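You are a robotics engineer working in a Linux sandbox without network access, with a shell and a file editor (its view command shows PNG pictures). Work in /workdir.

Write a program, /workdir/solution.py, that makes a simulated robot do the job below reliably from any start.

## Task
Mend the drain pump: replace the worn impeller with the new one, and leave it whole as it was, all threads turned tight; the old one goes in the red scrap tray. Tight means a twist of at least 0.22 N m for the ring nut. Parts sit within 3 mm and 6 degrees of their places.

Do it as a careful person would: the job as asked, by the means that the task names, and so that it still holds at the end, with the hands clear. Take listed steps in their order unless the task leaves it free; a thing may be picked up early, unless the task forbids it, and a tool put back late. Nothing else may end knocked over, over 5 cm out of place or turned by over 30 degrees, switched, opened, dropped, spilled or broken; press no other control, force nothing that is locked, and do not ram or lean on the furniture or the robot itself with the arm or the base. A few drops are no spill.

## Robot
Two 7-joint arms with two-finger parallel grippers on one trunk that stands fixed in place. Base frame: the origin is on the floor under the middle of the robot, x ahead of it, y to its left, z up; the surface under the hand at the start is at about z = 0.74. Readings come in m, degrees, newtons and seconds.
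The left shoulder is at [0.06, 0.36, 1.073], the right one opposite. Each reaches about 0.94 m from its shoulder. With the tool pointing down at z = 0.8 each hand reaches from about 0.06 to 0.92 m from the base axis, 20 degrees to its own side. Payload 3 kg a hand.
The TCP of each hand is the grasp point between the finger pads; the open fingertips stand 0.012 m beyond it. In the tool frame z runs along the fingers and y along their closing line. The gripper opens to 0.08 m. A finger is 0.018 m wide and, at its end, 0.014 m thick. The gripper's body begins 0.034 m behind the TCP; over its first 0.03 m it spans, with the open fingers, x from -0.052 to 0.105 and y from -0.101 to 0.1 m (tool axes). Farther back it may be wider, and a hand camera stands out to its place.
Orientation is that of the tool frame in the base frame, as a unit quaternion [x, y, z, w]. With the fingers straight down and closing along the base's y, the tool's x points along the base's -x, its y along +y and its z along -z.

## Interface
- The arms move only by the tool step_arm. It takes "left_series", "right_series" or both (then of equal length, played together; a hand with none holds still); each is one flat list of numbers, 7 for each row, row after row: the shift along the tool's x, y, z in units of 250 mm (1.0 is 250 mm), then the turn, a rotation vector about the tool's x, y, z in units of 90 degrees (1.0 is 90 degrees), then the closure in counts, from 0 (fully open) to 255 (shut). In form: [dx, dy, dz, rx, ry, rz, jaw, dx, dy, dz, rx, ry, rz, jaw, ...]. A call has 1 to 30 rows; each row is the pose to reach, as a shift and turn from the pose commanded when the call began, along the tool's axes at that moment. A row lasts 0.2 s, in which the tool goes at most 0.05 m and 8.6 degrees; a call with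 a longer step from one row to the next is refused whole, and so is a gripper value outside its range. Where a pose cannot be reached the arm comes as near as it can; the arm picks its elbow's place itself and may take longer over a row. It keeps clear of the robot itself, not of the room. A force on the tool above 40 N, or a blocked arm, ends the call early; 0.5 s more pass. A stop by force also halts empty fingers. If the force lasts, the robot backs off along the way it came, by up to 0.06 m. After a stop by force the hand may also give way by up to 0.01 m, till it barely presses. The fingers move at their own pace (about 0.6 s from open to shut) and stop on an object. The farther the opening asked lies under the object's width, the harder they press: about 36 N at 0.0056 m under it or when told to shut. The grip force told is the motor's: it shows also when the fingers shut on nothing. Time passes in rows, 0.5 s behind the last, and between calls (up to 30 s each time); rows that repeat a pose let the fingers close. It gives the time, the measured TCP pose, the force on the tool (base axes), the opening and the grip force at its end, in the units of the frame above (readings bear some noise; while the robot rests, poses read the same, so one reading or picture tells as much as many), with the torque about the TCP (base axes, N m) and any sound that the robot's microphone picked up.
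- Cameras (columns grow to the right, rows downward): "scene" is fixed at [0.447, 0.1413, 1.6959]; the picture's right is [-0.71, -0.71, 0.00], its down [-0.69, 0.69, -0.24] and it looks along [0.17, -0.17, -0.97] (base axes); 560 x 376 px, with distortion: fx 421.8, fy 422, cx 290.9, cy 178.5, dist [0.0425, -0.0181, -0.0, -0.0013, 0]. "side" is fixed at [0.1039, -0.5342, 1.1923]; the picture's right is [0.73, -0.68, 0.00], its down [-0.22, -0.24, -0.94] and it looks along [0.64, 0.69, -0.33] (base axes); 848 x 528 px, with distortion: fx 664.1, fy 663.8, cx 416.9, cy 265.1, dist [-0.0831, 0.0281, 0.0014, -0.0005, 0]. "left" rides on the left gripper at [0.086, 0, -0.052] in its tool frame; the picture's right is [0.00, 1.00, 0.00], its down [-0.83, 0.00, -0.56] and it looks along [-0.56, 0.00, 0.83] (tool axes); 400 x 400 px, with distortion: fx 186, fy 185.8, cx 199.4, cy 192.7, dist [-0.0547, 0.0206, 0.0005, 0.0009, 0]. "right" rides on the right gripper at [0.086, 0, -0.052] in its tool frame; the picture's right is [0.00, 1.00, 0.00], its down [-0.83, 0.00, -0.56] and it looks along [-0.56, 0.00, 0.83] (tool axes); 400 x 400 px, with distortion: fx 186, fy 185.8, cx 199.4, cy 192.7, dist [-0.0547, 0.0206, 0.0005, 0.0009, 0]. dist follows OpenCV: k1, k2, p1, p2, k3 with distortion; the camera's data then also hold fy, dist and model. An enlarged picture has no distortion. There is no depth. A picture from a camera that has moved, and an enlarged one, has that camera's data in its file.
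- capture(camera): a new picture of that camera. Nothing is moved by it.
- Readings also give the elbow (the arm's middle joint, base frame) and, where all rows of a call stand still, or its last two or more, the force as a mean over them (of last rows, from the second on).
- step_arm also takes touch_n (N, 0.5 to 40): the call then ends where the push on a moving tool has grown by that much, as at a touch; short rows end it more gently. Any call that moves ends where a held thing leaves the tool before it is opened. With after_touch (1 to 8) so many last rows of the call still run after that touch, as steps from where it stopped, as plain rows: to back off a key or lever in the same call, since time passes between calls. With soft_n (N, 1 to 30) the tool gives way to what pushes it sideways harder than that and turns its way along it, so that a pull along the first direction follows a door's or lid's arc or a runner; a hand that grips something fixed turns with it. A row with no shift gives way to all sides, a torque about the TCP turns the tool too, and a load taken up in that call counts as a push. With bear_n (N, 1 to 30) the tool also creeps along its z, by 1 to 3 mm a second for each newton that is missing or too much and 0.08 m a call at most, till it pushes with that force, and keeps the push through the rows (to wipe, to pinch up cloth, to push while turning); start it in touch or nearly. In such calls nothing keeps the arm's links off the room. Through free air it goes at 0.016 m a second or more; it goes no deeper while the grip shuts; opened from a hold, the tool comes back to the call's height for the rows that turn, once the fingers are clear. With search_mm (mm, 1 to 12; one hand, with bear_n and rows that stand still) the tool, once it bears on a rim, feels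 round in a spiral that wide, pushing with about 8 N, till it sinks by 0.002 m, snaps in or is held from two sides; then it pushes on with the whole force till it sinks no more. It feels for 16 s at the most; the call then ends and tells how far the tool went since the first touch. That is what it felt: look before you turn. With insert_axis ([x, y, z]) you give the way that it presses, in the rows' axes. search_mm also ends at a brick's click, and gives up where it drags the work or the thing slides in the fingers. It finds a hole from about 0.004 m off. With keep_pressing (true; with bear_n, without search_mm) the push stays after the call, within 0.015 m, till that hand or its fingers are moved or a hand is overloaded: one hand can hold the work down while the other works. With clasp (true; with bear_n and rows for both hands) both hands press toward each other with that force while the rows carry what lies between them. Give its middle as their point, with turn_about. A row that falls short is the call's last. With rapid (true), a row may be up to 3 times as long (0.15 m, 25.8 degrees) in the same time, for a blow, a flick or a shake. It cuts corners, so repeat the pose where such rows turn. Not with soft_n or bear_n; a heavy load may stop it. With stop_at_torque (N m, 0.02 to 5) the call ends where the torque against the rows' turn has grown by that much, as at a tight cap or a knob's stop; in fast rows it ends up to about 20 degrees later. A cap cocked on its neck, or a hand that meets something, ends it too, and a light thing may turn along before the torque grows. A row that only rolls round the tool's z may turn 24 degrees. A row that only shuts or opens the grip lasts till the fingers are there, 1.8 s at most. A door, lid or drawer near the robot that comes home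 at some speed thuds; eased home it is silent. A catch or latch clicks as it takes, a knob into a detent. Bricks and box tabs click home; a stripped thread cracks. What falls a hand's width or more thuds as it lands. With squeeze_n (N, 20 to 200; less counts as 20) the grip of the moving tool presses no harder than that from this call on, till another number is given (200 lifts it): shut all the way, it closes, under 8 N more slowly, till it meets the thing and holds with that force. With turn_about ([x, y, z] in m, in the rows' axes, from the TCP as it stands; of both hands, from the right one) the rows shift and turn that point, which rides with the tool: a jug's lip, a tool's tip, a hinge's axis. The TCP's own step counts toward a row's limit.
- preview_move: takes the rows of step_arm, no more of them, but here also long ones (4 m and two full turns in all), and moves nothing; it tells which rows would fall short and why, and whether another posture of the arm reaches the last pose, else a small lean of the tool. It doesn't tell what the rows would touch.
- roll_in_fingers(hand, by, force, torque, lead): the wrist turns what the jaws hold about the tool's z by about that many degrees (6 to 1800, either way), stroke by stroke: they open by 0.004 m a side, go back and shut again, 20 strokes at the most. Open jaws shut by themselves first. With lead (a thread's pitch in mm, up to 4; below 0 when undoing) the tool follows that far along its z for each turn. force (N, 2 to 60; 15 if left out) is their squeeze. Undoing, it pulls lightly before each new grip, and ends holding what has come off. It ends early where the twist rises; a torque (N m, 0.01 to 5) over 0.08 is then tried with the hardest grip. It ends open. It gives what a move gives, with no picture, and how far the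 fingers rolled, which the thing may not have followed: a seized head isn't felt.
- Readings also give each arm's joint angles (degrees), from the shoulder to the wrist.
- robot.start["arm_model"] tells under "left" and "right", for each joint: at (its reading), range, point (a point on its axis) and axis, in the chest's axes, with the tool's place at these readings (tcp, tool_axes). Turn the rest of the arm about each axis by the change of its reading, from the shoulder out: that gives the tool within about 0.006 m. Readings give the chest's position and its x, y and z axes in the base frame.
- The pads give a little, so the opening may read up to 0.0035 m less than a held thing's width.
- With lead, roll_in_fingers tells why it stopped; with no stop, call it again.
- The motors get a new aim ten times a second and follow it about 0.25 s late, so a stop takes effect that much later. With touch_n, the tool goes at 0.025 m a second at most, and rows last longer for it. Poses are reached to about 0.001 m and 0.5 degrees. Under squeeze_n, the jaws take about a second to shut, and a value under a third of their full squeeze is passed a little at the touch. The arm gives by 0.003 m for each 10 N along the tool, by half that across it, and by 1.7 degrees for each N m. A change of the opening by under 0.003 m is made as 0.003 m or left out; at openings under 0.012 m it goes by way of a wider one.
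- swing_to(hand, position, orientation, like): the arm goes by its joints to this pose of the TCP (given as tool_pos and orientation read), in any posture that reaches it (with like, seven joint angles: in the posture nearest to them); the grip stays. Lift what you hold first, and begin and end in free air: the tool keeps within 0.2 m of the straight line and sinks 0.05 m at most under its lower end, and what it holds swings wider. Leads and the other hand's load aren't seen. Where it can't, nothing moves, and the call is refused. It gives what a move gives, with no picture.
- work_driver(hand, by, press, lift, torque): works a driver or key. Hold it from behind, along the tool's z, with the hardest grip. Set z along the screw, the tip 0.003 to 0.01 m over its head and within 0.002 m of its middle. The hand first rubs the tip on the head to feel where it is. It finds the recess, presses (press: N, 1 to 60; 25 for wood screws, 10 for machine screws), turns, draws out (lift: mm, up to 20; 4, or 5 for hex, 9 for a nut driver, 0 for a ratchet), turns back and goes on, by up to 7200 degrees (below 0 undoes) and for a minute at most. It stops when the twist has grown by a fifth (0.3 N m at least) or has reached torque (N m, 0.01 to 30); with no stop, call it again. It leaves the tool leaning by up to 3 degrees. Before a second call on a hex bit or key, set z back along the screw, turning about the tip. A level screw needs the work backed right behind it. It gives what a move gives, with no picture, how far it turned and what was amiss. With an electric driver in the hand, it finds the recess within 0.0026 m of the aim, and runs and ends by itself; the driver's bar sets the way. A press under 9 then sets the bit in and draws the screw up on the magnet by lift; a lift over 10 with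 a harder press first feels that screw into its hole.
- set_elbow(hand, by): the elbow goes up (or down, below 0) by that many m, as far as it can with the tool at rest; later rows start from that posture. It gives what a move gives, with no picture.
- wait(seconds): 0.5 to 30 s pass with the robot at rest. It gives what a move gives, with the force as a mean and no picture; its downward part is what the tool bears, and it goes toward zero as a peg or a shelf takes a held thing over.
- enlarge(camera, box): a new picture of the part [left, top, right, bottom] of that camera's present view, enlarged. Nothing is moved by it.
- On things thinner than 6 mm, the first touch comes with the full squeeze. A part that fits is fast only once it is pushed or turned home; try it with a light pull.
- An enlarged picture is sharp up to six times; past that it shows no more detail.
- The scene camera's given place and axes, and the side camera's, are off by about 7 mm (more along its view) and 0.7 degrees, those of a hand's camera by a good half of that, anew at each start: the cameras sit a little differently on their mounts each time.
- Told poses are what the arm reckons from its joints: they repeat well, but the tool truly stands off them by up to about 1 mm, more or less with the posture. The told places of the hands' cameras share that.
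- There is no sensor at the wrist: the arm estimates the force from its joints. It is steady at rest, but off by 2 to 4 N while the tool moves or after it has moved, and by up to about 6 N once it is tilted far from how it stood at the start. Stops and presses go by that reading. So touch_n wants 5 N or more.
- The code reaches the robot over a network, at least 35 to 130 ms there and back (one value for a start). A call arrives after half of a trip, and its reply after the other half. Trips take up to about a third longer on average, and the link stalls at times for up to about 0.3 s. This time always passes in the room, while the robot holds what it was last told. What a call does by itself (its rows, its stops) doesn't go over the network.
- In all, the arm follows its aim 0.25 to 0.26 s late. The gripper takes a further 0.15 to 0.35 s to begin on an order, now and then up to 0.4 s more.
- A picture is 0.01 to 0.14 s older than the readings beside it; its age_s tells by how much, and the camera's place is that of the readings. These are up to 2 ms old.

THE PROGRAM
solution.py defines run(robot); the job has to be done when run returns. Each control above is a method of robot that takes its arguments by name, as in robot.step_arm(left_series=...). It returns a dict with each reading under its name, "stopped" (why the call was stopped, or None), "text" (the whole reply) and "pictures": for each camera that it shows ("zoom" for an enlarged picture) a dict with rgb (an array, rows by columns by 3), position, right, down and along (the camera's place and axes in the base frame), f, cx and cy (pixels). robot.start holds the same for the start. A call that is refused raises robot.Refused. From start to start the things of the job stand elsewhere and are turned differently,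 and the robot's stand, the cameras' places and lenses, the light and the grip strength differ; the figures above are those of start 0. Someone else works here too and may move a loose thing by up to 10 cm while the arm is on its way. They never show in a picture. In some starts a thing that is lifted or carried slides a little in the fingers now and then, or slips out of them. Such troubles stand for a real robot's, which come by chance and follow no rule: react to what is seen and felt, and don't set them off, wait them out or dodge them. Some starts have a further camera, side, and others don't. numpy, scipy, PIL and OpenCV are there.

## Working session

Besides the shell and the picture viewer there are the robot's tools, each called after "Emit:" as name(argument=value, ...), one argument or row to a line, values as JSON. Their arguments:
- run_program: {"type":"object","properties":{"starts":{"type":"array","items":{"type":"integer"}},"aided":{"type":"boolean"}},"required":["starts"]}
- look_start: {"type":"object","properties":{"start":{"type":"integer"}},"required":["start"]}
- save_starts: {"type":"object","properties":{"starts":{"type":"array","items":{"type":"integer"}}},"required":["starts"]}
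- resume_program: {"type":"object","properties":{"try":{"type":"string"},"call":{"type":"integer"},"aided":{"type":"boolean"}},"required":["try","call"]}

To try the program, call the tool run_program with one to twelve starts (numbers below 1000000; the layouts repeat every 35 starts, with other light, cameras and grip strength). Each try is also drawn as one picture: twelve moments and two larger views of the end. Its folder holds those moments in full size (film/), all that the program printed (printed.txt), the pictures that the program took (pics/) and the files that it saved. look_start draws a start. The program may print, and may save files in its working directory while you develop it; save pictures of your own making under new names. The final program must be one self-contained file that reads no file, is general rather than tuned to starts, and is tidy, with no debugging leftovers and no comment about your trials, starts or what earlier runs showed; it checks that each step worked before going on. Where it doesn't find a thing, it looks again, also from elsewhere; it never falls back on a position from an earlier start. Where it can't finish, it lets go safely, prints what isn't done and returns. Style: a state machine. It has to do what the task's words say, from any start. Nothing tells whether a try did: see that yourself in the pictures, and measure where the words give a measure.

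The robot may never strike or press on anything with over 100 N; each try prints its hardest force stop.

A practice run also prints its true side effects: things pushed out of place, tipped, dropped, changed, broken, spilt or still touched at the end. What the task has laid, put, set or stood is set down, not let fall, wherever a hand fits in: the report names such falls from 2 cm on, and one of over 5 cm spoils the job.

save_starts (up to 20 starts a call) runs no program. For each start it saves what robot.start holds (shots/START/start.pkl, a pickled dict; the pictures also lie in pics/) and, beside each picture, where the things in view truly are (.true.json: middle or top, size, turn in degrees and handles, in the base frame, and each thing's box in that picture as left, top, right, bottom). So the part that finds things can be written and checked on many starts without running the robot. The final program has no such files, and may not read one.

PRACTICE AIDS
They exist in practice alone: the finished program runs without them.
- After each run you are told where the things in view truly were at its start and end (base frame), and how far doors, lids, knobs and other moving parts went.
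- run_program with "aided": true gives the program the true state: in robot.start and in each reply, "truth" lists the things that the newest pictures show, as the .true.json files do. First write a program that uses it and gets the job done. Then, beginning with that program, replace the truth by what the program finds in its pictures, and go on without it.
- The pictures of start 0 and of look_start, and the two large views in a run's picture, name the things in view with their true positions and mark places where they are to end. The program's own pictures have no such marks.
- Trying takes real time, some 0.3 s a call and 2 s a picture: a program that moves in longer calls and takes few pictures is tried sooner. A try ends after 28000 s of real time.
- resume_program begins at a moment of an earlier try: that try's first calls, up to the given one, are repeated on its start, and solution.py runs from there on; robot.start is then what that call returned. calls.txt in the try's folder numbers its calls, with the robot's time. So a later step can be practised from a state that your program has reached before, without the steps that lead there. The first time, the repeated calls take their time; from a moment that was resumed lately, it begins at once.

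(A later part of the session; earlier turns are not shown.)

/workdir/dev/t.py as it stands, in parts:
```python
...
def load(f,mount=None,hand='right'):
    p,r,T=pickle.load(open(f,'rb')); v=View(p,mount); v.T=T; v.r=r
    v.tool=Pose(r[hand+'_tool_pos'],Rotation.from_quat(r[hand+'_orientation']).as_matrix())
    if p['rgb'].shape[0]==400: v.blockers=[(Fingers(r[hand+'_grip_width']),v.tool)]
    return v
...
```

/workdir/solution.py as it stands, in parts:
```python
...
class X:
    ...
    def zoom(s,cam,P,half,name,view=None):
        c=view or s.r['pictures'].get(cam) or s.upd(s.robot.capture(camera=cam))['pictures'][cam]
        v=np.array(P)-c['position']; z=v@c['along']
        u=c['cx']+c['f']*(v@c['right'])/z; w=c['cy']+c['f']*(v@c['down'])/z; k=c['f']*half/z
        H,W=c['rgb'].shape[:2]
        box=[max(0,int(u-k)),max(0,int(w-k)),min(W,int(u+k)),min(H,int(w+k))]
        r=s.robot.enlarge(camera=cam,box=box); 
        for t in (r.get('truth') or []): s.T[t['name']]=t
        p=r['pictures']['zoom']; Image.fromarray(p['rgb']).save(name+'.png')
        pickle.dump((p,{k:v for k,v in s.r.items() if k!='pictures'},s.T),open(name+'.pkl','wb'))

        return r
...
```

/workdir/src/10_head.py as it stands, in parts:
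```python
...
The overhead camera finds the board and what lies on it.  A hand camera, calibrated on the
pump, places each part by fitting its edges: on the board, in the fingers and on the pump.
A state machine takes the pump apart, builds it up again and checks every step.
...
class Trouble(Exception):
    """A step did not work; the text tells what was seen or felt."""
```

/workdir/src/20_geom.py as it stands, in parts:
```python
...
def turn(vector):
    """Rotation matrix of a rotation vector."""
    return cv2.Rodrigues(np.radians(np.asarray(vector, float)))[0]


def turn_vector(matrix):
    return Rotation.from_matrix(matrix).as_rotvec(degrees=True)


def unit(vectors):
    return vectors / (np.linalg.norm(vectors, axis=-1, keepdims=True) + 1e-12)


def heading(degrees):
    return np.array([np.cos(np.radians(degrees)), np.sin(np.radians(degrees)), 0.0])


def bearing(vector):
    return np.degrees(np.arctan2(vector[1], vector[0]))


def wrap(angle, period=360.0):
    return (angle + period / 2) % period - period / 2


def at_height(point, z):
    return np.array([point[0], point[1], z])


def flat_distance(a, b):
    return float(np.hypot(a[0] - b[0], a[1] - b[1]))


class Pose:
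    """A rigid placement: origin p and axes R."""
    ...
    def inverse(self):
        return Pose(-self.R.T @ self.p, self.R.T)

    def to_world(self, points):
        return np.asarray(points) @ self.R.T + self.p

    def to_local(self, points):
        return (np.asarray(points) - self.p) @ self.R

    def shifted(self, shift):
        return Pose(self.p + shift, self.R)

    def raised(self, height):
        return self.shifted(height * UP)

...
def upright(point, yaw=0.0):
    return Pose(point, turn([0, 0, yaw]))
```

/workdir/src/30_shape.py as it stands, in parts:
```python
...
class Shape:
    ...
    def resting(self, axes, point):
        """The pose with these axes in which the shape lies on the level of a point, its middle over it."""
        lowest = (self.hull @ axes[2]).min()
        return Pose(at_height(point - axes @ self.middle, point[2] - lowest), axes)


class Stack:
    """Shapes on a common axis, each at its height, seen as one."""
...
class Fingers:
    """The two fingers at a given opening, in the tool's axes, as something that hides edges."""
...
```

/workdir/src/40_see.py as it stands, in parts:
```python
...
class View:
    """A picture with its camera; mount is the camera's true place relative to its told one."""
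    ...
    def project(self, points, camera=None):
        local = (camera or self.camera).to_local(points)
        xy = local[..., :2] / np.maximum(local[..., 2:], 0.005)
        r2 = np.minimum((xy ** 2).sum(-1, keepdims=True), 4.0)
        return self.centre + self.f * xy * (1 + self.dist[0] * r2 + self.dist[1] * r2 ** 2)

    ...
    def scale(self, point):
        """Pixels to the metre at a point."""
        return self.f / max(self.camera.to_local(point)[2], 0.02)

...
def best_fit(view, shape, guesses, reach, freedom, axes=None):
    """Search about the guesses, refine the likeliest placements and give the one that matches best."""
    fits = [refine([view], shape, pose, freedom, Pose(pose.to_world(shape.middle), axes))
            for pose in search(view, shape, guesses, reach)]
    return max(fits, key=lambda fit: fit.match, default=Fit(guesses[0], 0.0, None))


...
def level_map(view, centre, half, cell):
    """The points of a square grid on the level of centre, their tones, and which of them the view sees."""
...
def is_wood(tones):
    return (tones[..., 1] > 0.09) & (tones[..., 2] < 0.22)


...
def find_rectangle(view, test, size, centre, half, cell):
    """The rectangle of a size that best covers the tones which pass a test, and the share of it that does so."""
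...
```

```bash
cd /workdir; cat > src/50_arm.py <<'E'


# ---------------------------------------------------------------- the arms

DOWN = np.diag([-1.0, 1.0, -1.0])
FULL_OPENING = 0.08


def tool_axes(yaw, lean=0.0):
    """Fingers down, the hand camera on the side away from yaw; lean raises the camera's side."""
    return turn([0, 0, yaw]) @ turn([0, lean, 0]) @ DOWN


def tilt_and_yaw(axes):
    """Split the tool's axes into a level rotation vector and a turn about the vertical."""
    tilt = unit(np.array([axes[1, 2], -axes[0, 2], 0])) * np.degrees(np.arccos(np.clip(-axes[2, 2], -1, 1)))
    return tilt, bearing(-turn(-tilt) @ axes[:, 0])


@lru_cache(maxsize=None)
def hand_points(opening):
    """Points that fill the fingers, the gripper's body, its camera and the wrist, in the tool's axes."""
    half = opening / 2 / MM
    boxes = [((-21, -102, -110), (21, 102, -34)), ((-53, -18, -82), (-28, 18, -38)), ((70, -14, -78), (106, 14, -36)),
             ((21, -8, -105), (70, 8, -70)), ((-42, -42, -200), (42, 42, -118))]
    for side in (-1, 1):
        boxes += [((-9.5, side * half, -10), (9.5, side * (half + 14), 12)),
                  ((-9.5, side * half, -34), (9.5, side * (half + 26), -20))]
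    grids = [itertools.product(*(np.linspace(a, b, 2 + int(abs(b - a) / step)) for a, b, step in zip(*box, (13, 13, 30))))
             for box in boxes]
    return np.array([point for grid in grids for point in grid]) * MM


class Arm:
    """One arm: its readings, its reach, its moves and what it holds."""

    STRETCH = 0.713  # from the shoulder to the wrist's pivot, at most
    TWIST = 144      # the wrist's roll to either side of its middle, at most

    def __init__(self, robot, side):
        self.robot, self.side = robot, side
        sign = 1 if side == "left" else -1
        self.shoulder = np.array(robot.start["chest position"]) + [0.06, 0.36 * sign, 0]
        self.home = Pose(self.shoulder + [0.32, 0.09 * sign, -0.02], DOWN)
        self.mid_twist = -46 * sign
        self.opening = FULL_OPENING
        self.part = self.grasp = None  # the held part, and its pose in the tool's axes
        self.mount = None
        self.note(robot.start)
        self.lens = robot.start["pictures"][side]
        self.camera_place = self.pose.inverse() @ View(self.lens).told

    def note(self, reply):
        self.pose = Pose(reply[self.side + "_tool_pos"], Rotation.from_quat(reply[self.side + "_orientation"]).as_matrix())
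        self.width = reply[self.side + "_grip_width"]
        self.torque = np.array(reply[self.side + "_ft_torque"])

    def azimuth(self, point):
        return bearing(point - self.shoulder)

    def twist(self, pose):
        """The hand's yaw from the arm's own direction, counted on as far as the wrist rolls."""
        return self.mid_twist + wrap(tilt_and_yaw(pose.R)[1] - self.azimuth(pose.p) - self.mid_twist)

    def stretch(self, pose):
        wrist = pose.p - 0.207 * pose.R[:, 2] - self.shoulder
        along = wrist @ pose.R[:, 2]
        return np.hypot(along, np.sqrt(wrist @ wrist - along ** 2) - 0.088)

    def reaches(self, pose):
        return self.stretch(pose) < self.STRETCH and abs(self.twist(pose) - self.mid_twist) < self.TWIST

    def path(self, start, goal, step=0.04):
        """Poses in a straight line, turning the way that the wrist allows."""
        tilts = [tilt_and_yaw(pose.R)[0] for pose in (start, goal)]
        yaws = [self.azimuth(pose.p) + self.twist(pose) for pose in (start, goal)]
        angle = np.hypot(yaws[1] - yaws[0], np.linalg.norm(tilts[1] - tilts[0]))
        count = int(max(np.linalg.norm(goal.p - start.p) / step, angle / 8)) + 1
        return [Pose(point, turn(tilt) @ tool_axes(yaw)) for point, tilt, yaw in zip(
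            *(np.linspace(*ends, count + 1)[1:] for ends in ((start.p, goal.p), tilts, yaws)))]

    def play(self, poses, may_stop=False, **options):
        """Run through the poses and tell whether that was stopped early."""
        jaw = 255 * (1 - self.opening / FULL_OPENING)
        for first in range(0, len(poses), 30):
            rows = [self.pose.inverse() @ pose for pose in poses[first:first + 30]]
            series = [float(value) for row in rows for value in (*row.p / 0.25, *turn_vector(row.R) / 90, jaw)]
            reply = self.robot.step_arm(**{self.side + "_series": series}, **options)
            self.note(reply)
            if self.part and self.width < 0.6 * self.part.width:
                raise Trouble(f"the {self.part.name} has left the fingers")
            if reply["stopped"] and not may_stop:
                raise Trouble(f"the {self.side} arm {reply['stopped']}")
            if reply["stopped"]:
                return True
        return False

    def move(self, *goals):
        """Go through free air by way of the goals, and come to rest closely on the last."""
        self.play([pose for start, goal in zip((self.pose, *goals), goals) for pose in self.path(start, goal)])
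        distance, angle = self.pose.gap(goals[-1])
        if distance > 0.008 or angle > 4:
            raise Trouble(f"the {self.side} arm fell short by {distance / MM:.0f} mm and {angle:.0f} degrees")
        if distance > 0.3 * MM or angle > 0.4:
            self.play([goals[-1]])

    def feel_to(self, goal, force, step):
        """Go toward the goal until something is touched, and tell how far from it that was."""
        self.play(self.path(self.pose, goal, step), may_stop=True, touch_n=force)
        return np.linalg.norm(self.pose.p - goal.p)

    def rise(self, height):
        self.play(self.path(self.pose, self.pose.raised(height), 0.01))

    def grip(self, part, pose, squeeze=200):
        self.opening = 0.0
        self.play([self.pose] * 2, squeeze_n=squeeze)
        if abs(self.width - part.width) > 3 * MM:
            raise Trouble(f"the grip on the {part.name} reads {self.width / MM:.1f} mm")
        self.part, self.grasp = part, self.pose.inverse() @ pose
        self.grasp.p[1] -= self.grasp.to_world(part.hold * UP)[1]

    def open(self, opening=FULL_OPENING):
        self.part = self.grasp = None
        if opening != self.opening:
            self.opening = opening
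            self.play([self.pose])

    def outline(self):
        """Points of the hand and of what it holds, in the tool's axes."""
        points = hand_points(self.part.width if self.part else self.opening)
        return np.concatenate([points, self.grasp.to_world(self.part.shape.hull)]) if self.part else points
E
cat > src/55_bench.py <<'E'


# ---------------------------------------------------------------- the bench, and grips that fit on it

PUMP, TRAY, BOARD = "on the pump", "in the tray", "on the board"
HOVER = 0.05   # height from which a hand looks at a part before it takes it
MARGIN = 0.006  # room that a hand needs beside things; over them a quarter of it will do
LEANS = (0, -4, 4, -12, 12, -22, 22, 32, 42)

Move = namedtuple("Move", "cost arm tool pose")


class Bench:
    """What is known of where things are."""

    def __init__(self, board, pump, tray):
        self.board, self.pump, self.tray = board, pump, tray
        self.places = {part: pump.raised(part.seat) for part in (WORN, COVER, NUT)}
        self.sites = dict.fromkeys(self.places, PUMP)
        self.blocked = []

    def shift(self, offset):
        self.board, self.pump, self.tray = (pose.shifted(offset) for pose in (self.board, self.pump, self.tray))
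        self.places = {part: pose.shifted(offset) for part, pose in self.places.items()}

    def record(self, part, pose, site):
        self.places[part], self.sites[part] = pose, site

    def forget(self, part):
        self.places.pop(part, None)
        self.sites.pop(part, None)

    def stack(self, without=None):
        """The outside of the pump as it stands."""
        return Stack([(HOUSING, 0)] + [(part.shape, self.places[part].p[2] - self.pump.p[2]) for part in (COVER, NUT)
                                       if part != without and self.sites.get(part) == PUMP])

    @staticmethod
    def beyond(points, pose, half_x, half_y, rounding=0.0):
        """Level distance of points from a rectangle with rounded corners; below 0 inside it."""
        over = np.abs(pose.to_local(points)[..., :2]) - [half_x, half_y]
        return np.linalg.norm(np.maximum(over, 0), axis=-1) + np.minimum(over.max(-1), 0) - rounding

    def level(self, point):
        """The height of the tray's floor, the board or the table under a point."""
        if self.beyond(point, self.tray, *np.divide(TRAY_SIZE, 2)) < 0:
            return self.board.p[2] + TRAY_FLOOR
        return self.board.p[2] - BOARD_THICKNESS * (self.beyond(point, self.board, *np.divide(BOARD_SIZE, 2)) > 0)

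    def standing(self, points, without):
        """For all that stands on the board: the points' level distances from it, and its top."""
        yield self.beyond(points, self.pump, 0.04, 0.068), self.pump.p[2] - 0.01
        yield self.beyond(points, self.pump, 0, 0, HOUSING.radius), self.pump.p[2]
        yield np.abs(self.beyond(points, self.tray, *np.divide(TRAY_SIZE, 2))) - 0.003, self.board.p[2] + TRAY_RIM
        for part, pose in self.places.items():
            if part != without and (part.shape is not IMPELLER or self.sites[part] != PUMP or COVER not in self.sites):
                hull = pose.to_world(part.shape.hull)
                middle = pose.to_world(part.shape.middle)
                radius = np.linalg.norm((hull - middle)[:, :2], axis=1).max()
                yield self.beyond(points, Pose(middle), 0, 0, radius), hull[:, 2].max()

    def clearance(self, points, without=None):
        """How far the points keep from everything, and from the room behind the board."""
        height = points[:, 2] + 0.75 * MARGIN
        blocks = [*self.standing(points, without),
                  (self.beyond(points, self.board, *np.divide(BOARD_SIZE, 2)), self.board.p[2]),
                  (-1.0, self.board.p[2] - BOARD_THICKNESS)]
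        local = self.board.to_local(points)
        behind = (BOARD_SIZE[0] / 2 + 0.025 - local[:, 0]) * 0.87 + local[:, 2] * 0.5
        return min(behind.min(), *(np.maximum(beside, height - top).min() for beside, top in blocks))

    def spots(self, part, site, near, next_arm):
        """Points on which a part may be set down, each with a cost."""
        if site == TRAY:
            offsets = itertools.product((-0.018, 0, 0.018), (-0.028, 0, 0.028), [0])
            return [(20 * np.hypot(x, y), at_height(self.tray.to_world((x, y, z)), self.level(self.tray.p)))
                    for x, y, z in offsets]
        points = self.board.to_world(list(itertools.product(np.arange(-0.09, 0.06, 0.015), np.arange(-0.24, 0.25, 0.02), [0])))
        room = np.min([beside for beside, _ in self.standing(points, part)]
                      + [self.beyond(points, self.tray, *np.divide(TRAY_SIZE, 2))]
                      + [self.beyond(points, Pose(spot), 0, 0, 0.02) for spot in self.blocked], 0) - part.shape.radius
        costs = 10 * np.linalg.norm((points - near)[:, :2], axis=1) + 40 * np.maximum(0.04 - room, 0)
        costs += 60 * np.maximum(np.linalg.norm((points - next_arm.shoulder)[:, :2], axis=1) - 0.75, 0)
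        return [(costs[k], points[k]) for k in np.argsort(costs) if room[k] > 0.018][:12]


class Planner:
    """Chooses an arm, a grip and a place with which a part can be both taken and set down."""

    def __init__(self, bench, arms, main):
        self.bench, self.arms, self.main = bench, arms, main

    @staticmethod
    def effort(arm, tool):
        tilt, twist = 180 - tool.tilt, arm.twist(tool)
        return (0.08 * tilt + 0.004 * abs(twist - arm.twist(arm.pose)) + 0.002 * abs(twist)
                + 40 * max(arm.stretch(tool) - 0.7, 0))

    def first_clear(self, moves, part, opening):
        """The cheapest of the moves that its arm reaches and in which the hand touches nothing."""
        for move in sorted(moves, key=lambda move: move.cost):
            if (move.arm.reaches(move.tool) and move.arm.reaches(move.tool.raised(HOVER))
                    and self.bench.clearance(move.tool.to_world(hand_points(opening)), part) > MARGIN):
                return move
        return None

    def pick(self, arm, part, lean):
        """The best way for an arm to take a part across its axis with the tool leaning so far."""
        pose = self.bench.places[part]
        yaws = range(0, 360, 10) if min(pose.tilt, 180 - pose.tilt) < 4 else bearing(pose.R[:, 2]) + np.array([0, 180])
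        tools = [Pose(pose.to_world(part.hold * UP), tool_axes(yaw, lean)) for yaw in yaws]
        return self.first_clear([Move(self.effort(arm, tool), arm, tool, pose) for tool in tools], part, part.opening)

    def put(self, arm, part, grasp, site, near):
        """The best way for an arm to set down a part that it holds so."""
        bench, poses = self.bench, []
        if site == PUMP:
            seat = bench.pump.raised(THREAD + part.seat if part == NUT else part.seat)
            poses = [(0, seat @ upright((0, 0, 0), yaw)) for yaw in range(0, 360, 90 if part.shape is IMPELLER else 5)]
        else:
            goal = bench.tray.p if part == WORN else bench.pump.p
            next_arm = min(self.arms, key=lambda arm: flat_distance(arm.shoulder, goal)) if part == WORN else self.main
            spots = bench.spots(part, site, near, next_arm)
            for yaw, tilt in itertools.product(range(0, 360, 15), (0, -15, 15, -30, 30)):
                axes = turn([0, 0, yaw]) @ turn(tilt * grasp.R[1])
                rest = part.shape.resting(axes, np.zeros(3))
                poses += [(cost + 0.05 * abs(tilt), rest.shifted(spot)) for cost, spot in spots]
        moves = [(cost, pose @ grasp.inverse(), pose) for cost, pose in poses]
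        moves = [Move(cost + self.effort(arm, tool), arm, tool, pose) for cost, tool, pose in moves
                 if tool.tilt > (168 if site == PUMP else 120) and arm.stretch(tool) < arm.STRETCH]
        return self.first_clear(moves, part, part.opening)

    def plan(self, part, site):
        """The pick from which the part gets to the site with the least effort, or None."""
        arms = [self.main] if PUMP in (site, self.bench.sites[part]) else self.arms
        picks = [self.pick(arm, part, lean) for arm in arms for lean in LEANS]
        picks = [pick._replace(cost=pick.cost + 2 * (pick.arm is not self.main)) for pick in picks if pick]
        best, least = None, np.inf
        for pick in sorted(picks, key=lambda pick: pick.cost):
            put = pick.cost < least and self.put(pick.arm, part, pick.tool.inverse() @ pick.pose, site, pick.pose.p)
            if put and pick.cost + put.cost < least:
                best, least = pick, pick.cost + put.cost
        return best
E
cat > src/60_eyes.py <<'E'


# ---------------------------------------------------------------- looking

SEEN = 0.3  # the least match that counts as having seen a part
ON_LEVEL = (3 * MM, 3 * MM, 0.5 * MM, 0, 0, 6)


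class Eyes:
    """Takes pictures and finds things in them."""

    def __init__(self, robot):
        self.robot = robot
        self.scene_mount = None
        self.wood = np.zeros(3)

    def whole(self, arm=None):
        """The whole picture of an arm's camera, or of the overhead one."""
        camera = arm.side if arm else "scene"
        return self.view(self.robot.capture(camera=camera)["pictures"][camera], arm)

    def zoom(self, point, half, arm=None):
        """An enlarged picture of the room round a point."""
        camera = arm.side if arm else "scene"
        wide = self.view(self.robot.start["pictures"][camera], arm)
        if arm:
            wide.camera = arm.pose @ arm.camera_place @ (arm.mount or Pose((0, 0, 0)))
        size = np.array(wide.rgb.shape[1::-1])
        span = size * min(2 * half * wide.scale(point) / size[1], 1)
        corner = np.clip(wide.project(point) - span / 2, 0, size - span)
        box = [int(value) for value in (*corner, *(corner + span))]
        return self.view(self.robot.enlarge(camera=camera, box=box)["pictures"]["zoom"], arm)

    def view(self, picture, arm):
        view = View(picture, arm.mount if arm else self.scene_mount)
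        if arm:
            view.blockers = [(Fingers(arm.width), arm.pose)]
            view.blockers += [(arm.part.shape, arm.pose @ arm.grasp)] if arm.part else []
        return view

    def bench(self):
        """The board, the closed pump and the tray as the overhead camera shows them."""
        view = self.whole()
        board, share = find_rectangle(view, is_wood, BOARD_SIZE, np.array([0.65, 0, TABLE_Z + BOARD_THICKNESS]), 0.55, 0.005)
        if share < 0.25:
            raise Trouble("the board is not to be seen")
        _, tones, _ = level_map(view, board.p, 0.12, 0.005)
        self.wood = np.median(tones[is_wood(tones)], 0)
        bench = Bench(board, board.raised(PUMP_HEIGHT), self.tray(view, board.raised(TRAY_RIM).p, 0.45))
        fit = best_fit(self.zoom(bench.pump.p, 0.08), bench.stack(), [bench.pump], 0.05, ON_LEVEL[:2] + (0,) * 4)
        if fit.match < 0.2:
            raise Trouble("the pump is not to be seen on the board")
        return Bench(board, fit.pose, bench.tray)

    @staticmethod
    def tray(view, centre, reach):
        pose, share = find_rectangle(view, is_red, TRAY_SIZE, centre - 0.005 * UP, reach, 0.003)
        if share < 0.45:
            raise Trouble("the tray is not to be seen")
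        return pose.raised(0.005)

    @staticmethod
    def rests(part, point, tilts):
        """The poses in which a part may lie over a point."""
        spins = range(0, 90, 10) if part.shape is IMPELLER else [0]
        axes = [turn([0, tilt, 0]) @ turn([0, 0, spin]) for tilt in tilts if tilt in (0, 180) for spin in spins]
        axes += [turn([0, 0, yaw]) @ turn([0, tilt, 0]) @ turn([0, 0, 45])
                 for tilt in tilts if 0 < tilt < 180 for yaw in range(0, 360, 12)]
        return [part.shape.resting(each, point) for each in axes]

    def seeds(self, view, part, bench, centre, half):
        """Points at which the view has a patch of the part's colour, the best first."""
        points, tones, seen = level_map(view, at_height(centre, bench.board.p[2] + 0.012), half, 0.002)
        known = np.min([beside for beside, _ in bench.standing(points, part)], 0) < 0.002
        like = part.looks(*np.moveaxis(tones - self.wood, -1, 0)) & seen & ~known
        inner, outer = (ndimage.gaussian_filter(like.astype(np.float32), k * part.shape.radius / 0.002) for k in (0.6, 1.5))
        blob = inner - outer
        peaks = (blob == ndimage.maximum_filter(blob, 15)) & (blob > 0.1)
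        peaks &= bench.beyond(points, bench.board, *np.divide(BOARD_SIZE, 2)) < 0.15
        return sorted(zip(blob[peaks], points[peaks]), key=lambda seed: -seed[0])

    def find(self, part, bench, arm=None):
        """Look over the board for a loose part, from overhead or with a hand camera; its pose, or None."""
        centres = [bench.board.to_world((0, y, 0)) for y in (-0.17, 0.17)]
        views = [self.whole(arm)] if arm else [self.zoom(centre, 0.24) for centre in centres]
        seeds = [seed for view, centre in zip(itertools.cycle(views), centres)
                 for seed in self.seeds(view, part, bench, centre, 0.28)]
        tried, fits = [], []
        for _, point in sorted(seeds, key=lambda seed: -seed[0]):
            if len(tried) < 6 and all(flat_distance(point, other) > 0.02 for other in tried):
                tried.append(point)
                guesses = self.rests(part, at_height(point, bench.level(point)), (0, *part.lying))
                fits.append(best_fit(self.zoom(point, 0.06, arm), part.shape, guesses, 0.02, ON_LEVEL))
                if fits[-1].match > 0.45:
                    break
        best = max(fits, key=lambda fit: fit.match, default=None)
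        return best.pose if best and best.match > 0.25 else None

    def loose(self, arm, part, bench):
        """A loose part's pose by the hand camera, near where it is thought to be; or None."""
        pose = bench.places[part]
        middle = pose.to_world(part.shape.middle)
        view = self.zoom(middle, part.shape.size + 0.02, arm)
        guesses = self.rests(part, at_height(middle, bench.level(middle)), (0, *part.lying))
        fit = best_fit(view, part.shape, guesses, 0.02, ON_LEVEL)
        return fit.pose if fit.match > SEEN else None

    def held(self, arm):
        """The held part's pose in the tool's axes, wherever it has slid."""
        shape, guess = arm.part.shape, arm.pose @ arm.grasp
        view = self.zoom(guess.to_world(shape.middle), shape.size + 0.012, arm)
        view.blockers = view.blockers[:1]
        freedom = (2 * MM, 0.5 * MM, 2 * MM, 1, 3, 5)
        fit = refine([view], shape, guess, freedom, arm.pose)
        slid = [guess.turned(pitch * arm.pose.R[:, 1], arm.pose.p).shifted(slide * arm.pose.R[:, 2])
                for pitch in range(-24, 25, 6) for slide in np.arange(-0.003, 0.013, 0.003)]
        other = best_fit(view, shape, slid, 0.006, freedom, arm.pose.R)
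        fit = other if other.match > fit.match + 0.05 else fit
        if fit.match < 0.2:
            raise Trouble(f"the {arm.part.name} is not to be made out in the fingers")
        return arm.pose.inverse() @ fit.pose

    def pump(self, arm, bench, part=None):
        """Update the pump's place from the hand camera; with a part, give that part's fit on the pump."""
        view = self.zoom(bench.pump.to_world(Stack.middle), Stack.size + 0.006, arm)
        stack, blockers = bench.stack(without=part), view.blockers
        view.blockers = blockers + ([(part.shape, bench.places[part])] if part else [])
        fit = refine([view], stack, bench.pump, (1.5 * MM, 1.5 * MM, 0, 0, 0, 0))
        if fit.match < 0.25:
            raise Trouble("the pump is not where it was")
        bench.pump = fit.pose
        if not part:
            return None
        view.blockers = blockers + [(stack, bench.pump)]
        guesses = [Pose(bench.pump.raised(part.seat + rise).p, bench.places[part].R) for rise in np.arange(0, 0.015, 0.002)]
        freedom = (0.5 * MM, 0.5 * MM, 2 * MM, 0.7, 0.7, 4)
        fits = [refine([view], part.shape, guess, freedom, start=1 * MM) for guess in guesses]
        return max(fits, key=lambda fit: fit.match)
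E
cat > src/70_job.py <<'E'


# ---------------------------------------------------------------- the job

TIGHT = 0.3         # N m felt on the ring nut that count as tight, well over the 0.22 asked
NUT_SQUEEZE = 30    # N; the pads then slip on the nut before its thread can come to harm
TRIES = 5
# Round the pump, for the right hand: the hand's twist, its lean, and its height over the pump's rim.
CALIBRATION_VIEWS = ((-80, 0, 0.07), (0, -20, 0.07), (0, 0, 0.11), (90, 0, 0.07), (180, 25, 0.07))


class Job:
    """The state machine: each state is a method that does one step, checks it and names the next."""

    STEPS = {"survey": "find the pump, the tray and the new impeller",
             "undo_nut": "take off the ring nut",
             "lift_cover": "take off the cover",
             "scrap_worn": "put the worn impeller in the tray",
             "fit_new": "fit the new impeller",
             "fit_cover": "put the cover back",
             "fit_nut": "put the ring nut back",
             "tighten": "turn the ring nut tight",
             "inspect": "check the finished work"}

    def __init__(self, robot):
        self.robot, self.eyes = robot, Eyes(robot)
        self.arms = [Arm(robot, "right"), Arm(robot, "left")]
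        self.arm = self.main = self.arms[0]
        self.bench = self.planner = self.in_work = None

    def run(self):
        state, failures = "survey", Counter()
        while state != "done" and failures[state] < TRIES:
            try:
                state = getattr(self, state)()
            except (Trouble, self.robot.Refused) as trouble:
                print(f"Trying to {self.STEPS[state]}: {trouble}.")
                failures[state] += 1
                self.recover()
        if state == "done":
            print("The pump has its new impeller and is closed tight; the worn one is in the tray.")
        else:
            names = list(self.STEPS)
            print("Not done:", "; ".join(self.STEPS[name] for name in names[names.index(state):]) + ".")

    # States

    def survey(self):
        self.park()
        self.eyes.scene_mount = None
        self.bench = self.eyes.bench()
        self.main = min(self.arms, key=lambda arm: round(flat_distance(arm.shoulder, self.bench.pump.p) / 0.04))
        self.planner = Planner(self.bench, self.arms, self.main)
        seen = self.bench.pump.p
        self.use(self.main)
        self.bench.shift(self.calibrate(self.main).p - seen)
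        self.eyes.scene_mount = Pose(View(self.robot.start["pictures"]["scene"]).told.R.T @ (self.bench.pump.p - seen))
        self.find(NEW)
        return "undo_nut"

    def undo_nut(self):
        if self.bench.sites.get(NUT) == PUMP:
            self.unscrew()
            self.lift()
            self.put(BOARD)
        elif NUT not in self.bench.sites:
            self.clear_away(NUT)
        return "lift_cover"

    def lift_cover(self):
        self.clear_away(COVER)
        return "scrap_worn"

    def scrap_worn(self):
        self.carry(WORN, TRAY)
        return "fit_new"

    def fit_new(self):
        self.carry(NEW, PUMP)
        return "fit_cover"

    def fit_cover(self):
        self.carry(COVER, PUMP)
        return "fit_nut"

    def fit_nut(self):
        self.carry(NUT, PUMP)
        return "tighten"

    def tighten(self):
        for _ in range(6):
            rise = self.nut_rise()
            if self.screw(-min(360 * rise / PITCH + 200, 680)) and self.nut_rise() < 1.2 * MM:
                return "inspect"
        raise Trouble("the ring nut does not come tight")

    def inspect(self):
        self.park()
        self.bench.forget(WORN)
        self.find(WORN)
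        return "done" if self.bench.sites[WORN] == TRAY else "scrap_worn"

    def recover(self):
        """Get the hands free and clear, and distrust the place of the part in work."""
        arm = self.arm
        try:
            if arm.part and arm.width > 0.6 * arm.part.width:
                self.set_aside()
        except (Trouble, self.robot.Refused) as trouble:
            print(f"Setting the part aside: {trouble}.")
        try:
            arm.open(max(arm.opening, self.in_work.opening) if self.in_work else FULL_OPENING)
            arm.rise(HOVER)
            self.park()
        except (Trouble, self.robot.Refused) as trouble:
            print(f"Clearing the hands: {trouble}.")
        if self.in_work:
            self.bench.forget(self.in_work)

    # Moving about

    def park(self):
        for arm in self.arms:
            if arm.pose.gap(arm.home)[0] > 0.02:
                arm.move(Pose(at_height(arm.pose.p, max(arm.pose.p[2], 0.96)), arm.pose.R), arm.home)

    def use(self, arm):
        if arm is not self.arm:
            self.park()
            self.arm = arm

    def travel(self, goal):
        """Go up, across and down to a pose, no higher than it takes to pass over everything."""
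        arm, outline = self.arm, self.arm.outline()
        for level in np.arange(min(arm.pose.p[2], goal.p[2]), 1.05, 0.008):
            start, end = (pose.raised(max(level - pose.p[2], 0)) for pose in (arm.pose, goal))
            if all(self.bench.clearance(pose.to_world(outline), arm.part) > 0.016 for pose in arm.path(start, end, 0.015)):
                break
        arm.move(*[pose for pose in (start, end) if min(pose.gap(arm.pose)[0], pose.gap(goal)[0]) > MM], goal)

    def calibrate(self, arm):
        """Look at the pump from all round, to learn where the hand camera truly sits; gives the pump's pose."""
        pump, views = self.bench.pump, []
        azimuth = arm.azimuth(pump.p)
        arm.mount = None
        for twist, lean, height in CALIBRATION_VIEWS:
            tool = Pose(pump.raised(height).p, tool_axes(azimuth + twist * np.sign(arm.mid_twist), lean))
            while arm.stretch(tool) > 0.7:
                tool = tool.shifted(-0.005 * heading(azimuth))
            self.travel(tool)
            views.append(self.eyes.zoom(pump.to_world(Stack.middle), Stack.size + 0.02, arm))
        fit = calibrate(views, self.bench.stack(), pump)
        if fit.match < 0.4:
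            raise Trouble(f"the {arm.side} hand's views of the pump do not agree")
        arm.mount = fit.mount
        return fit.pose

    # Finding, taking and setting down

    def find(self, part):
        """Look for a part from overhead, and failing that from above each end of the board."""
        bench = self.bench
        self.park()
        bench.tray = self.eyes.tray(self.eyes.whole(), bench.board.raised(TRAY_RIM).p, 0.45)
        pose = self.eyes.find(part, bench)
        for arm, side in zip(self.arms, (-1, 1)):
            if pose is None:
                self.use(arm)
                self.travel(Pose(bench.board.to_world((-0.06, 0.12 * side, 0.25)), tool_axes(0, 15)))
                pose = self.eyes.find(part, bench, arm)
        if pose is None:
            raise Trouble(f"the {part.name} is not to be found")
        bench.record(part, pose, TRAY if bench.level(pose.p) > bench.board.p[2] else BOARD)

    def clear_away(self, part):
        if part not in self.bench.sites:
            self.find(part)
        if self.bench.sites[part] == PUMP:
            self.carry(part, BOARD)

    def carry(self, part, site):
        """Bring a part to a site, by way of the board where one grip cannot do it."""
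        for _ in range(4):
            target = self.take(part, site)
            self.lift()
            self.put(target)
            if target == site:
                return
        raise Trouble(f"no grip brings the {part.name} there")

    def take(self, part, site):
        """Grip a part as it is seen from just above it; gives the site that this grip is good for."""
        bench = self.bench
        self.in_work, looked = part, False
        for _ in range(8):
            if part not in bench.places:
                self.find(part)
            target = site
            pick = self.planner.plan(part, site)
            if not pick:
                target, pick = BOARD, self.planner.plan(part, BOARD)
            if not pick:
                raise Trouble(f"no hand can take the {part.name} where it lies")
            hover = pick.tool.raised(HOVER)
            if looked and pick.arm is self.arm and flat_distance(self.arm.pose.p, hover.p) < 0.006:
                break
            self.use(pick.arm)
            if not self.arm.mount:
                self.calibrate(self.arm)
            self.arm.open(part.opening)
            self.travel(hover)
            looked = self.look_at(part)
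        else:
            raise Trouble(f"the {part.name} is not where it was just seen")
        self.arm.move(hover)
        if self.arm.feel_to(pick.tool, 10, 0.005) > 3 * MM:
            raise Trouble(f"the hand met something on its way to the {part.name}")
        self.arm.move(pick.tool)
        self.arm.grip(part, pick.pose)
        return target

    def look_at(self, part):
        """Update a part's place from the hand camera; forget it if it is not there."""
        bench = self.bench
        if bench.sites[part] == PUMP:
            fit = self.eyes.pump(self.arm, bench, part)
            bench.places[part] = fit.pose if fit.match > SEEN else Pose(bench.pump.raised(part.seat).p, fit.pose.R)
            return True
        pose = self.eyes.loose(self.arm, part, bench)
        if pose:
            bench.places[part] = pose
        else:
            bench.forget(part)
        return pose is not None

    def lift(self):
        arm = self.arm
        self.bench.forget(arm.part)
        foot = (arm.pose @ arm.grasp).to_world(arm.part.shape.hull)
        over_pump = flat_distance(foot.mean(0), self.bench.pump.p) < 0.03
        top = self.bench.pump.p[2] + (COVER.seat + COVER.shape.top if arm.part == NUT else 0.012 * (arm.part == COVER))
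        arm.rise(top + 0.01 - foot[:, 2].min() if over_pump else 0.02)

    def put(self, site):
        """Bring the held part over its site, look at both, set it down and check how it sits."""
        arm, bench, part = self.arm, self.bench, self.arm.part
        near = (arm.pose @ arm.grasp).p
        height = {BOARD: 0.025, TRAY: 0.1, PUMP: 0.055}[site]
        for look in range(4):
            move = self.planner.put(arm, part, arm.grasp, site, near)
            if not move:
                raise Trouble(f"as it is held, the {part.name} cannot be set {site}")
            hover = move.tool.raised(height)
            if look and flat_distance(arm.pose.p, hover.p) < 0.004 and arm.pose.gap(hover)[1] < 5:
                break
            self.travel(hover)
            near = move.pose.p
            arm.grasp = self.eyes.held(arm)
            if site == PUMP:
                self.eyes.pump(arm, bench)
            if site == TRAY:
                bench.tray = self.eyes.tray(self.eyes.whole(arm), bench.tray.p, 0.18)
        arm.move(move.tool.raised(min(height, 0.045)))
        if site == PUMP:
            self.press_home(move.tool)
        elif arm.feel_to(move.tool.raised(-1.5 * MM), 6, 2 * MM) > 6 * MM:
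            bench.blocked.append(move.pose.p)
            raise Trouble(f"the {part.name} met something on its way down")
        pose = arm.pose @ arm.grasp
        arm.open(part.opening)
        arm.move(arm.pose.raised(HOVER))
        bench.record(part, pose if site == PUMP else upright(at_height(pose.p, bench.level(pose.p)), pose.yaw), site)
        if site == PUMP:
            self.check_seat(part)
        elif not self.look_at(part):
            raise Trouble(f"the {part.name} is not where it was set down")
        self.in_work = None

    def set_aside(self):
        self.lift()
        self.put(BOARD)

    def press_home(self, tool):
        """Lower the held part into its seat; where it catches, feel round for the way in."""
        arm = self.arm
        down = [float(value) for value in -tool.R[2]]
        if arm.feel_to(tool.raised(-1 * MM), 6, 1.5 * MM) > 3.5 * MM:
            arm.play([arm.pose] * 3, may_stop=True, bear_n=10, search_mm=3, insert_axis=down)
        if arm.pose.p[2] - tool.p[2] > 2.5 * MM and arm.part.shape is IMPELLER:
            rocking = [arm.pose.turned([0, 0, 12 * np.sin(phase)], arm.pose.p) for phase in np.linspace(0, 2 * np.pi, 25)]
            arm.play(rocking, may_stop=True, bear_n=8)
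        if arm.pose.p[2] - tool.p[2] > 2.5 * MM:
            raise Trouble(f"the {arm.part.name} stops {(arm.pose.p[2] - tool.p[2]) / MM:.0f} mm over its seat")
        arm.play([arm.pose] * 5, may_stop=True, bear_n=8)

    def check_seat(self, part):
        fit = self.eyes.pump(self.arm, self.bench, part)
        rise = fit.pose.p[2] - self.bench.pump.p[2] - part.seat - THREAD * (part == NUT)
        if fit.match < 0.25 or rise > 1.8 * MM or fit.pose.tilt > 3:
            raise Trouble(f"the {part.name} is not seen to sit in its place")
        self.bench.places[part] = fit.pose

    # The ring nut's thread

    def stroke_plan(self):
        """The least lean, and with it the longest stroke, with which the hand reaches round the nut."""
        arm, point = self.main, self.bench.pump.raised(NUT.seat + NUT.hold).p
        for lean, span in ((0, 170), (-2, 90), (-3, 90), (-4, 90), (-6, 90)):
            if arm.reaches(Pose(point, tool_axes(arm.azimuth(point) + span / 2, lean))):
                return lean, span
        raise Trouble("the ring nut is out of reach")

    def nut_grip(self, twist):
        point = self.bench.pump.raised(self.bench.places[NUT].p[2] - self.bench.pump.p[2] + NUT.hold).p
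        return Pose(point, tool_axes(self.main.azimuth(point) + twist, self.stroke_plan()[0]))

    def nut_rise(self):
        """How far the ring nut is seen to stand over its tight place."""
        self.use(self.main)
        self.arm.open()
        self.travel(self.nut_grip(0).raised(HOVER))
        fit = self.eyes.pump(self.arm, self.bench, NUT)
        if fit.match < SEEN:
            raise Trouble("the ring nut is not seen on the pump")
        self.bench.places[NUT] = fit.pose
        return fit.pose.p[2] - self.bench.pump.p[2] - NUT.seat

    def turn_nut(self, degrees, step=8.0, **options):
        """Turn the gripped nut about its axis, following its thread; tells whether the twist stopped that."""
        arm, bench = self.arm, self.bench
        start = arm.pose
        angles = np.linspace(0, degrees, int(abs(degrees) / step) + 2)[1:]
        poses = [start.turned([0, 0, angle], start.p).raised(PITCH * angle / 360) for angle in angles]
        stopped = arm.play(poses, may_stop=bool(options), **options)
        turned = arm.twist(arm.pose) - arm.twist(start)
        rise = np.clip(bench.places[NUT].p[2] - bench.pump.p[2] - NUT.seat + PITCH * turned / 360, 0, THREAD)
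        bench.places[NUT] = bench.pump.raised(NUT.seat + rise)
        return stopped

    def screw(self, degrees):
        """Turn the nut by about so much, stroke by stroke; above 0 undoes and ends gripping.  True once it is tight."""
        arm, span = self.arm, self.stroke_plan()[1] * np.sign(degrees)
        for _ in range(int(np.ceil(degrees / span))):
            arm.open()
            tool = self.nut_grip(-span / 2)
            if arm.pose.p[2] > tool.p[2] + 0.01:
                arm.move(tool.raised(HOVER))
                if arm.feel_to(tool, 10, 0.005) > 3 * MM:
                    raise Trouble("the hand met something on its way to the ring nut")
            arm.move(tool)
            arm.grip(NUT, self.bench.places[NUT], 200 if degrees > 0 else NUT_SQUEEZE)
            if degrees > 0:
                self.turn_nut(span)
            elif self.turn_nut(span, stop_at_torque=TIGHT) and self.twist_felt() > TIGHT:
                return True
        return False

    def twist_felt(self):
        """Turn the gripped nut a little tighter, let go, and give the twist that it took."""
        arm, torques = self.arm, []
        for _ in range(4):
            self.turn_nut(-4, step=1.5)
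            torques.append(arm.torque[2])
        arm.open()
        return np.median(torques[1:]) - arm.torque[2]

    def unscrew(self):
        """Undo the ring nut until it is off its thread, and end holding it."""
        for _ in range(6):
            left = 360 * (THREAD - self.nut_rise()) / PITCH
            self.screw(min(left + 160, 680))
            if left < 400:
                self.in_work = NUT
                return
        raise Trouble("the ring nut does not come undone")


def run(robot):
    Job(robot).run()
E
cat > dev/wrap.py <<'E'


# ======== dev hooks
import pickle, time, traceback
np.set_printoptions(precision=1, suppress=True, linewidth=200)
DEV = dict(n=0, T={}, t=0.0, last=None, calls=0)
class Spy:
    def __init__(s, robot): s._r = robot; s.start = robot.start; s.Refused = robot.Refused; s.up(robot.start)
    def up(s, r):
        for t in r.get('truth') or []: DEV['T'][t['name']] = t
        if 't' in r: DEV['t'] = r['t']
        return r
    def __getattr__(s, name):
        def call(**k):
            DEV['calls'] += 1
            r = s.up(getattr(s._r, name)(**k))
            if name == 'step_arm':
                DEV['last'] = r
                extra = [l for l in r['text'].split('chest axes')[1].split('\n')[1:] if l and 'allow' not in l and 'stopped in' not in l and 'stops so far' not in l]
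                if r['stopped'] or extra: log('   stop', {a: b for a, b in k.items() if 'series' not in a and a != 'insert_axis'}, (r['stopped'] or '')[:110], [e[:160] for e in extra])
            return r
        return call
def log(*a): print('%3d %5.1f' % (DEV['calls'], DEV['t']), *a)
TN = {'cover': 'pump cover'}
def err(part, pose):
    t = DEV['T'].get(TN.get(part.name, part.name))
    if not t: return ''
    return 'err %s yaw %.0f/%.0f tilt %.1f/%s' % ((pose.to_world(part.shape.middle) - t['centre']) * 1e3, pose.yaw, t['yaw'], pose.tilt, t['tilt'])
def hook(cls, name, after):
    f = getattr(cls, name)
    def g(*a, **k):
        r = f(*a, **k); after(r, *a, **k); return r
    setattr(cls, name, g)
def keep(view, tag, extra=None):
    DEV['n'] += 1
    pickle.dump(dict(pic=view.pic, cam=(view.camera.p, view.camera.R), arm=view.arm, T=dict(DEV['T']), extra=extra), open('z%03d_%s.pkl' % (DEV['n'], tag), 'wb'))
_view = Eyes.view
def view_(self, picture, arm):
    v = _view(self, picture, arm); v.pic = picture; DEV['view'] = v
    v.arm = arm and dict(p=arm.pose.p, R=arm.pose.R, width=arm.width, part=arm.part and arm.part.name, grasp=arm.grasp and (arm.grasp.p, arm.grasp.R))
    return v
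Eyes.view = view_
_refine = refine
def refine(*a, **k):
    f = _refine(*a, **k); DEV.setdefault('m', []).append(f.match); return f
def ms(): m = DEV.pop('m', []); return 'm ' + ' '.join('%.2f' % x for x in m[-9:])
def bs(b): return dict(pump=(b.pump.p, b.pump.R), board=(b.board.p, b.board.R), tray=(b.tray.p, b.tray.R), places={p.name: (q.p, q.R) for p, q in b.places.items()}, sites={p.name: q for p, q in b.sites.items()})
hook(Eyes, 'loose', lambda r, s, arm, part, b: (keep(DEV['view'], 'loose_' + part.name[:3], bs(b)), log('loose', DEV['n'], part.name, r and err(part, r), ms())))
hook(Eyes, 'find', lambda r, s, part, b, arm=None: (keep(DEV['view'], 'find_' + part.name[:3], bs(b)), log('find', DEV['n'], part.name, r and err(part, r), ms())))
hook(Eyes, 'held', lambda r, s, arm: (keep(DEV['view'], 'held_' + arm.part.name[:3]), log('held', DEV['n'], arm.part.name, 'change', (r.p - arm.grasp.p) * 1e3, turn_vector(r.R @ arm.grasp.R.T), err(arm.part, arm.pose @ r), ms())))
hook(Eyes, 'pump', lambda r, s, arm, b, part=None: (keep(DEV['view'], 'pump_' + (part.name[:3] if part else ''), bs(b)), log('pump', DEV['n'], b.pump.p * 1e3, part and (part.name + ' rise %.1f ' % ((r.pose.p[2] - b.pump.p[2] - part.seat) * 1e3) + err(part, r.pose)) or '', ms())))
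hook(Job, 'calibrate', lambda r, s, arm: log('calib', arm.side, r.p * 1e3, arm.mount.p * 1e3, turn_vector(arm.mount.R), ms()[-4:]))
hook(Job, 'twist_felt', lambda r, s: log('twist felt %.2f' % r))
hook(Arm, 'grip', lambda r, s, part, *a: log('grip', s.side, part.name, 'w %.1f F %.0f' % (s.width * 1e3, DEV['last'][s.side + '_finger_force']), s.pose.p * 1e3, 'twist %.0f tilt %.0f' % (s.twist(s.pose), 180 - s.pose.tilt)) if part != NUT or not DEV.get('g') else None)
hook(Arm, 'grip', lambda r, s, part, *a: DEV.__setitem__('g', part == NUT))
hook(Arm, 'feel_to', lambda r, s, *a: log('feel left %.1f' % (r * 1e3), 'F', DEV['last'][s.side + '_wrist_force']))
for _s in Job.STEPS: hook(Job, _s, lambda r, s, _s=_s: log('==', _s, '->', r))
def run(robot):
    try:
        Job(Spy(robot)).run()
    except Exception:
        print(traceback.format_exc()[-900:])
    for i in range(12): print('.')
E
cat > mk.sh <<'E'
#!/bin/bash
cd /workdir; cat src/*.py > solution.py; [ "$1" = final ] || cat dev/${1:-wrap}.py >> solution.py; python3 -c "import ast;ast.parse(open('solution.py').read())"; wc -l solution.py
E
chmod +x mk.sh; ./mk.sh; python3 -c "
import pickle;s=pickle.load(open('/workdir/shots/0/start.pkl','rb'));print(s.keys());print(s['pictures']['right'].keys())"; python3 -m pyflakes solution.py 2>&1 | head
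```

```text
1323 solution.py
dict_keys(['stopped', 'text', 't', 'left_tool_pos', 'left_orientation', 'left_wrist_force', 'left_ft_torque', 'left_grip_width', 'left_finger_force', 'left_joint angles', 'left_elbow', 'right_tool_pos', 'right_orientation', 'right_wrist_force', 'right_ft_torque', 'right_grip_width', 'right_finger_force', 'right_joint angles', 'right_elbow', 'chest position', 'chest axes', 'pictures', 'arm_model'])
dict_keys(['position', 'right', 'down', 'along', 'f', 'cx', 'cy', 'fy', 'dist', 'model', 'age_s', 'rgb'])
python3.13: No module named pyflakes
```

Emit:
run_program(
  starts=[0],
  aided=true,
)

```text
start 0: the program ran to its end; ended at 425 s after 273 calls; force stops 0; side effects: none; picture: runs/012_start0/film.png
truly, at the start (base frame, m): new impeller middle [0.61, -0.109, 0.77], turned 31.0 degrees; pump cover middle [0.655, 0.0, 0.834], turned -90.0 degrees; ring nut middle [0.655, 0.0, 0.819], turned -90.0 degrees; worn impeller middle [0.655, 0.0, 0.816], turned -90.0 degrees; pump scrap top [0.675, 0.215, 0.758], turned -90.0 degrees; red scrap tray middle [0.675, 0.215, 0.769], turned -90.0 degrees; drain pump body middle [0.655, 0.007, 0.787], turned -90.0 degrees; drain pump board middle [0.655, 0.0, 0.751], turned -90.0 degrees; orange tape gun middle [0.916, -0.44, 0.782], turned 8.0 degrees; drain pump leaflet middle [0.943, -0.017, 0.873], turned -91.0 degrees; orange gun brake knob middle [0.89, -0.534, 0.823], turned to 0.0 degrees (shut 0.0, open 180.0); orange gun tape guide middle [0.957, -0.433, 0.786], turned to -0.2 degrees (shut 0.0, open 38.0)
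truly, at the end (base frame, m): new impeller middle [0.566, -0.021, 0.77], turned -2.0 degrees; pump cover middle [0.568, 0.117, 0.774], turned -75.0 degrees; ring nut middle [0.701, -0.141, 0.762], turned 173.0 degrees; worn impeller middle [0.675, 0.217, 0.774], turned -149.0 degrees; pump scrap top [0.675, 0.215, 0.758], turned -90.0 degrees
truly, parts that move: orange gun brake knob turns from 0 (shut) to 180 (open) degrees: 0 at the start, 0 to 0 on the way, 0 at the end; orange gun tape guide turns from 0 (shut) to 38 (open) degrees: -0.2 at the start, -0.2 to -0.2 on the way, -0.2 at the end; orange gun roller turns from 0 (shut) to 360 (open) degrees: -0 at the start, -0 to -0 on the way, -0 at the end; orange gun hub turns from 0 (shut) to 360 (open) degrees: -0 at the start, -0 to -0 on the way, -0 at the end
 [565.9  -0.3 787.3] twist 14 tilt 0
201 326.7 held 23 new impeller change [-0.1 -0.8 -0. ] [ 0.4 -1.2  0. ] err [-0.2 -0.6 -0.1] yaw 90/0 tilt 1.4/0 m 0.52 0.52 0.52 0.43
202 326.7 pump 24 [655.5  -0.9 818.9]  m 0.54
Trying to fit the new impeller: as it is held, the new impeller cannot be set on the pump.
206 331.5 held 25 new impeller change [0.1 0.2 0.4] [-0.5  0.1 -0.5] err [-0.3 -0.7 -0.4] yaw 90/0 tilt 0.6/1 m 0.53 0.53 0.52 0.42
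209 337.4    stop {'touch_n': 6} stopped in row 14 (right hand): the force on the tool changed by as much as was asked; the commanded pose now  []
209 337.4 feel left 2.5 F [-1.5, 1.0, -0.7]
213 340.4 loose 26 new impeller err [-0.1 -0.8 -0.4] yaw -1/-1 tilt 0.0/0 m 0.52 0.52 0.52
221 354.4 loose 27 new impeller err [ 0.1 -1.1 -0.5] yaw 89/-1 tilt 0.0/0 m 0.53 0.53 0.53
224 359.7 feel left 0.8 F [-0.4, 1.9, 0.5]
227 362.6 grip right new impeller w 13.0 F 37 [567.3  -1.3 787.8] twist 15 tilt 0
231 366.2 held 28 new impeller change [-0.5 -1.1 -0.6] [ 0.7 -0.5  0.2] err [-0.4 -0.1 -0.9] yaw 90/0 tilt 1.0/1 m 0.50 0.50 0.51 0.51
232 366.2 pump 29 [655.5  -1.4 818.9]  m 0.54
Trying to fit the new impeller: as it is held, the new impeller cannot be set on the pump.
236 371.1 held 30 new impeller change [-0.2 -0.3  0.5] [-0.2  0.  -0.6] err [ 0.1 -0.3 -0.5] yaw 91/0 tilt 0.3/1 m 0.50 0.50 0.50 0.40
239 377.3    stop {'touch_n': 6} stopped in row 14 (right hand): the force on the tool changed by as much as was asked; the commanded pose now  []
239 377.3 feel left 1.9 F [0.1, 1.4, -2.0]
243 380.2 loose 31 new impeller err [-0.1 -1.  -0.5] yaw -1/-1 tilt 0.0/0 m 0.53 0.53 0.53
251 395.7 loose 32 new impeller err [-0.1 -1.1 -0.3] yaw -1/-1 tilt 0.0/0 m 0.51 0.51 0.51
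254 400.8 feel left 0.2 F [-2.5, 1.3, -0.1]
257 403.7 grip right new impeller w 12.7 F 36 [565.7 -21.  787. ] twist 17 tilt 0
Trying to fit the new impeller: as it is held, the new impeller cannot be set on the pump.
262 407.7 held 33 new impeller change [-0.7 -0.8  0.7] [-0.1 -0.4 -1.4] err [-0.  -0.2 -1.1] yaw 1/0 tilt 0.4/0 m 0.52 0.52 0.51 0.52
265 413.8    stop {'touch_n': 6} stopped in row 14 (right hand): the force on the tool changed by as much as was asked; the commanded pose now  []
265 413.8 feel left 2.1 F [-1.9, 1.6, -0.9]
269 416.7 loose 34 new impeller err [ 0.3 -1.2 -0.4] yaw 88/-2 tilt 0.0/0 m 0.52 0.52 0.52
Not done: fit the new impeller; put the cover back; put the ring nut back; turn the ring nut tight; check the finished work.
.
.
.
.
.
.
.
.
.
.
.
.
```

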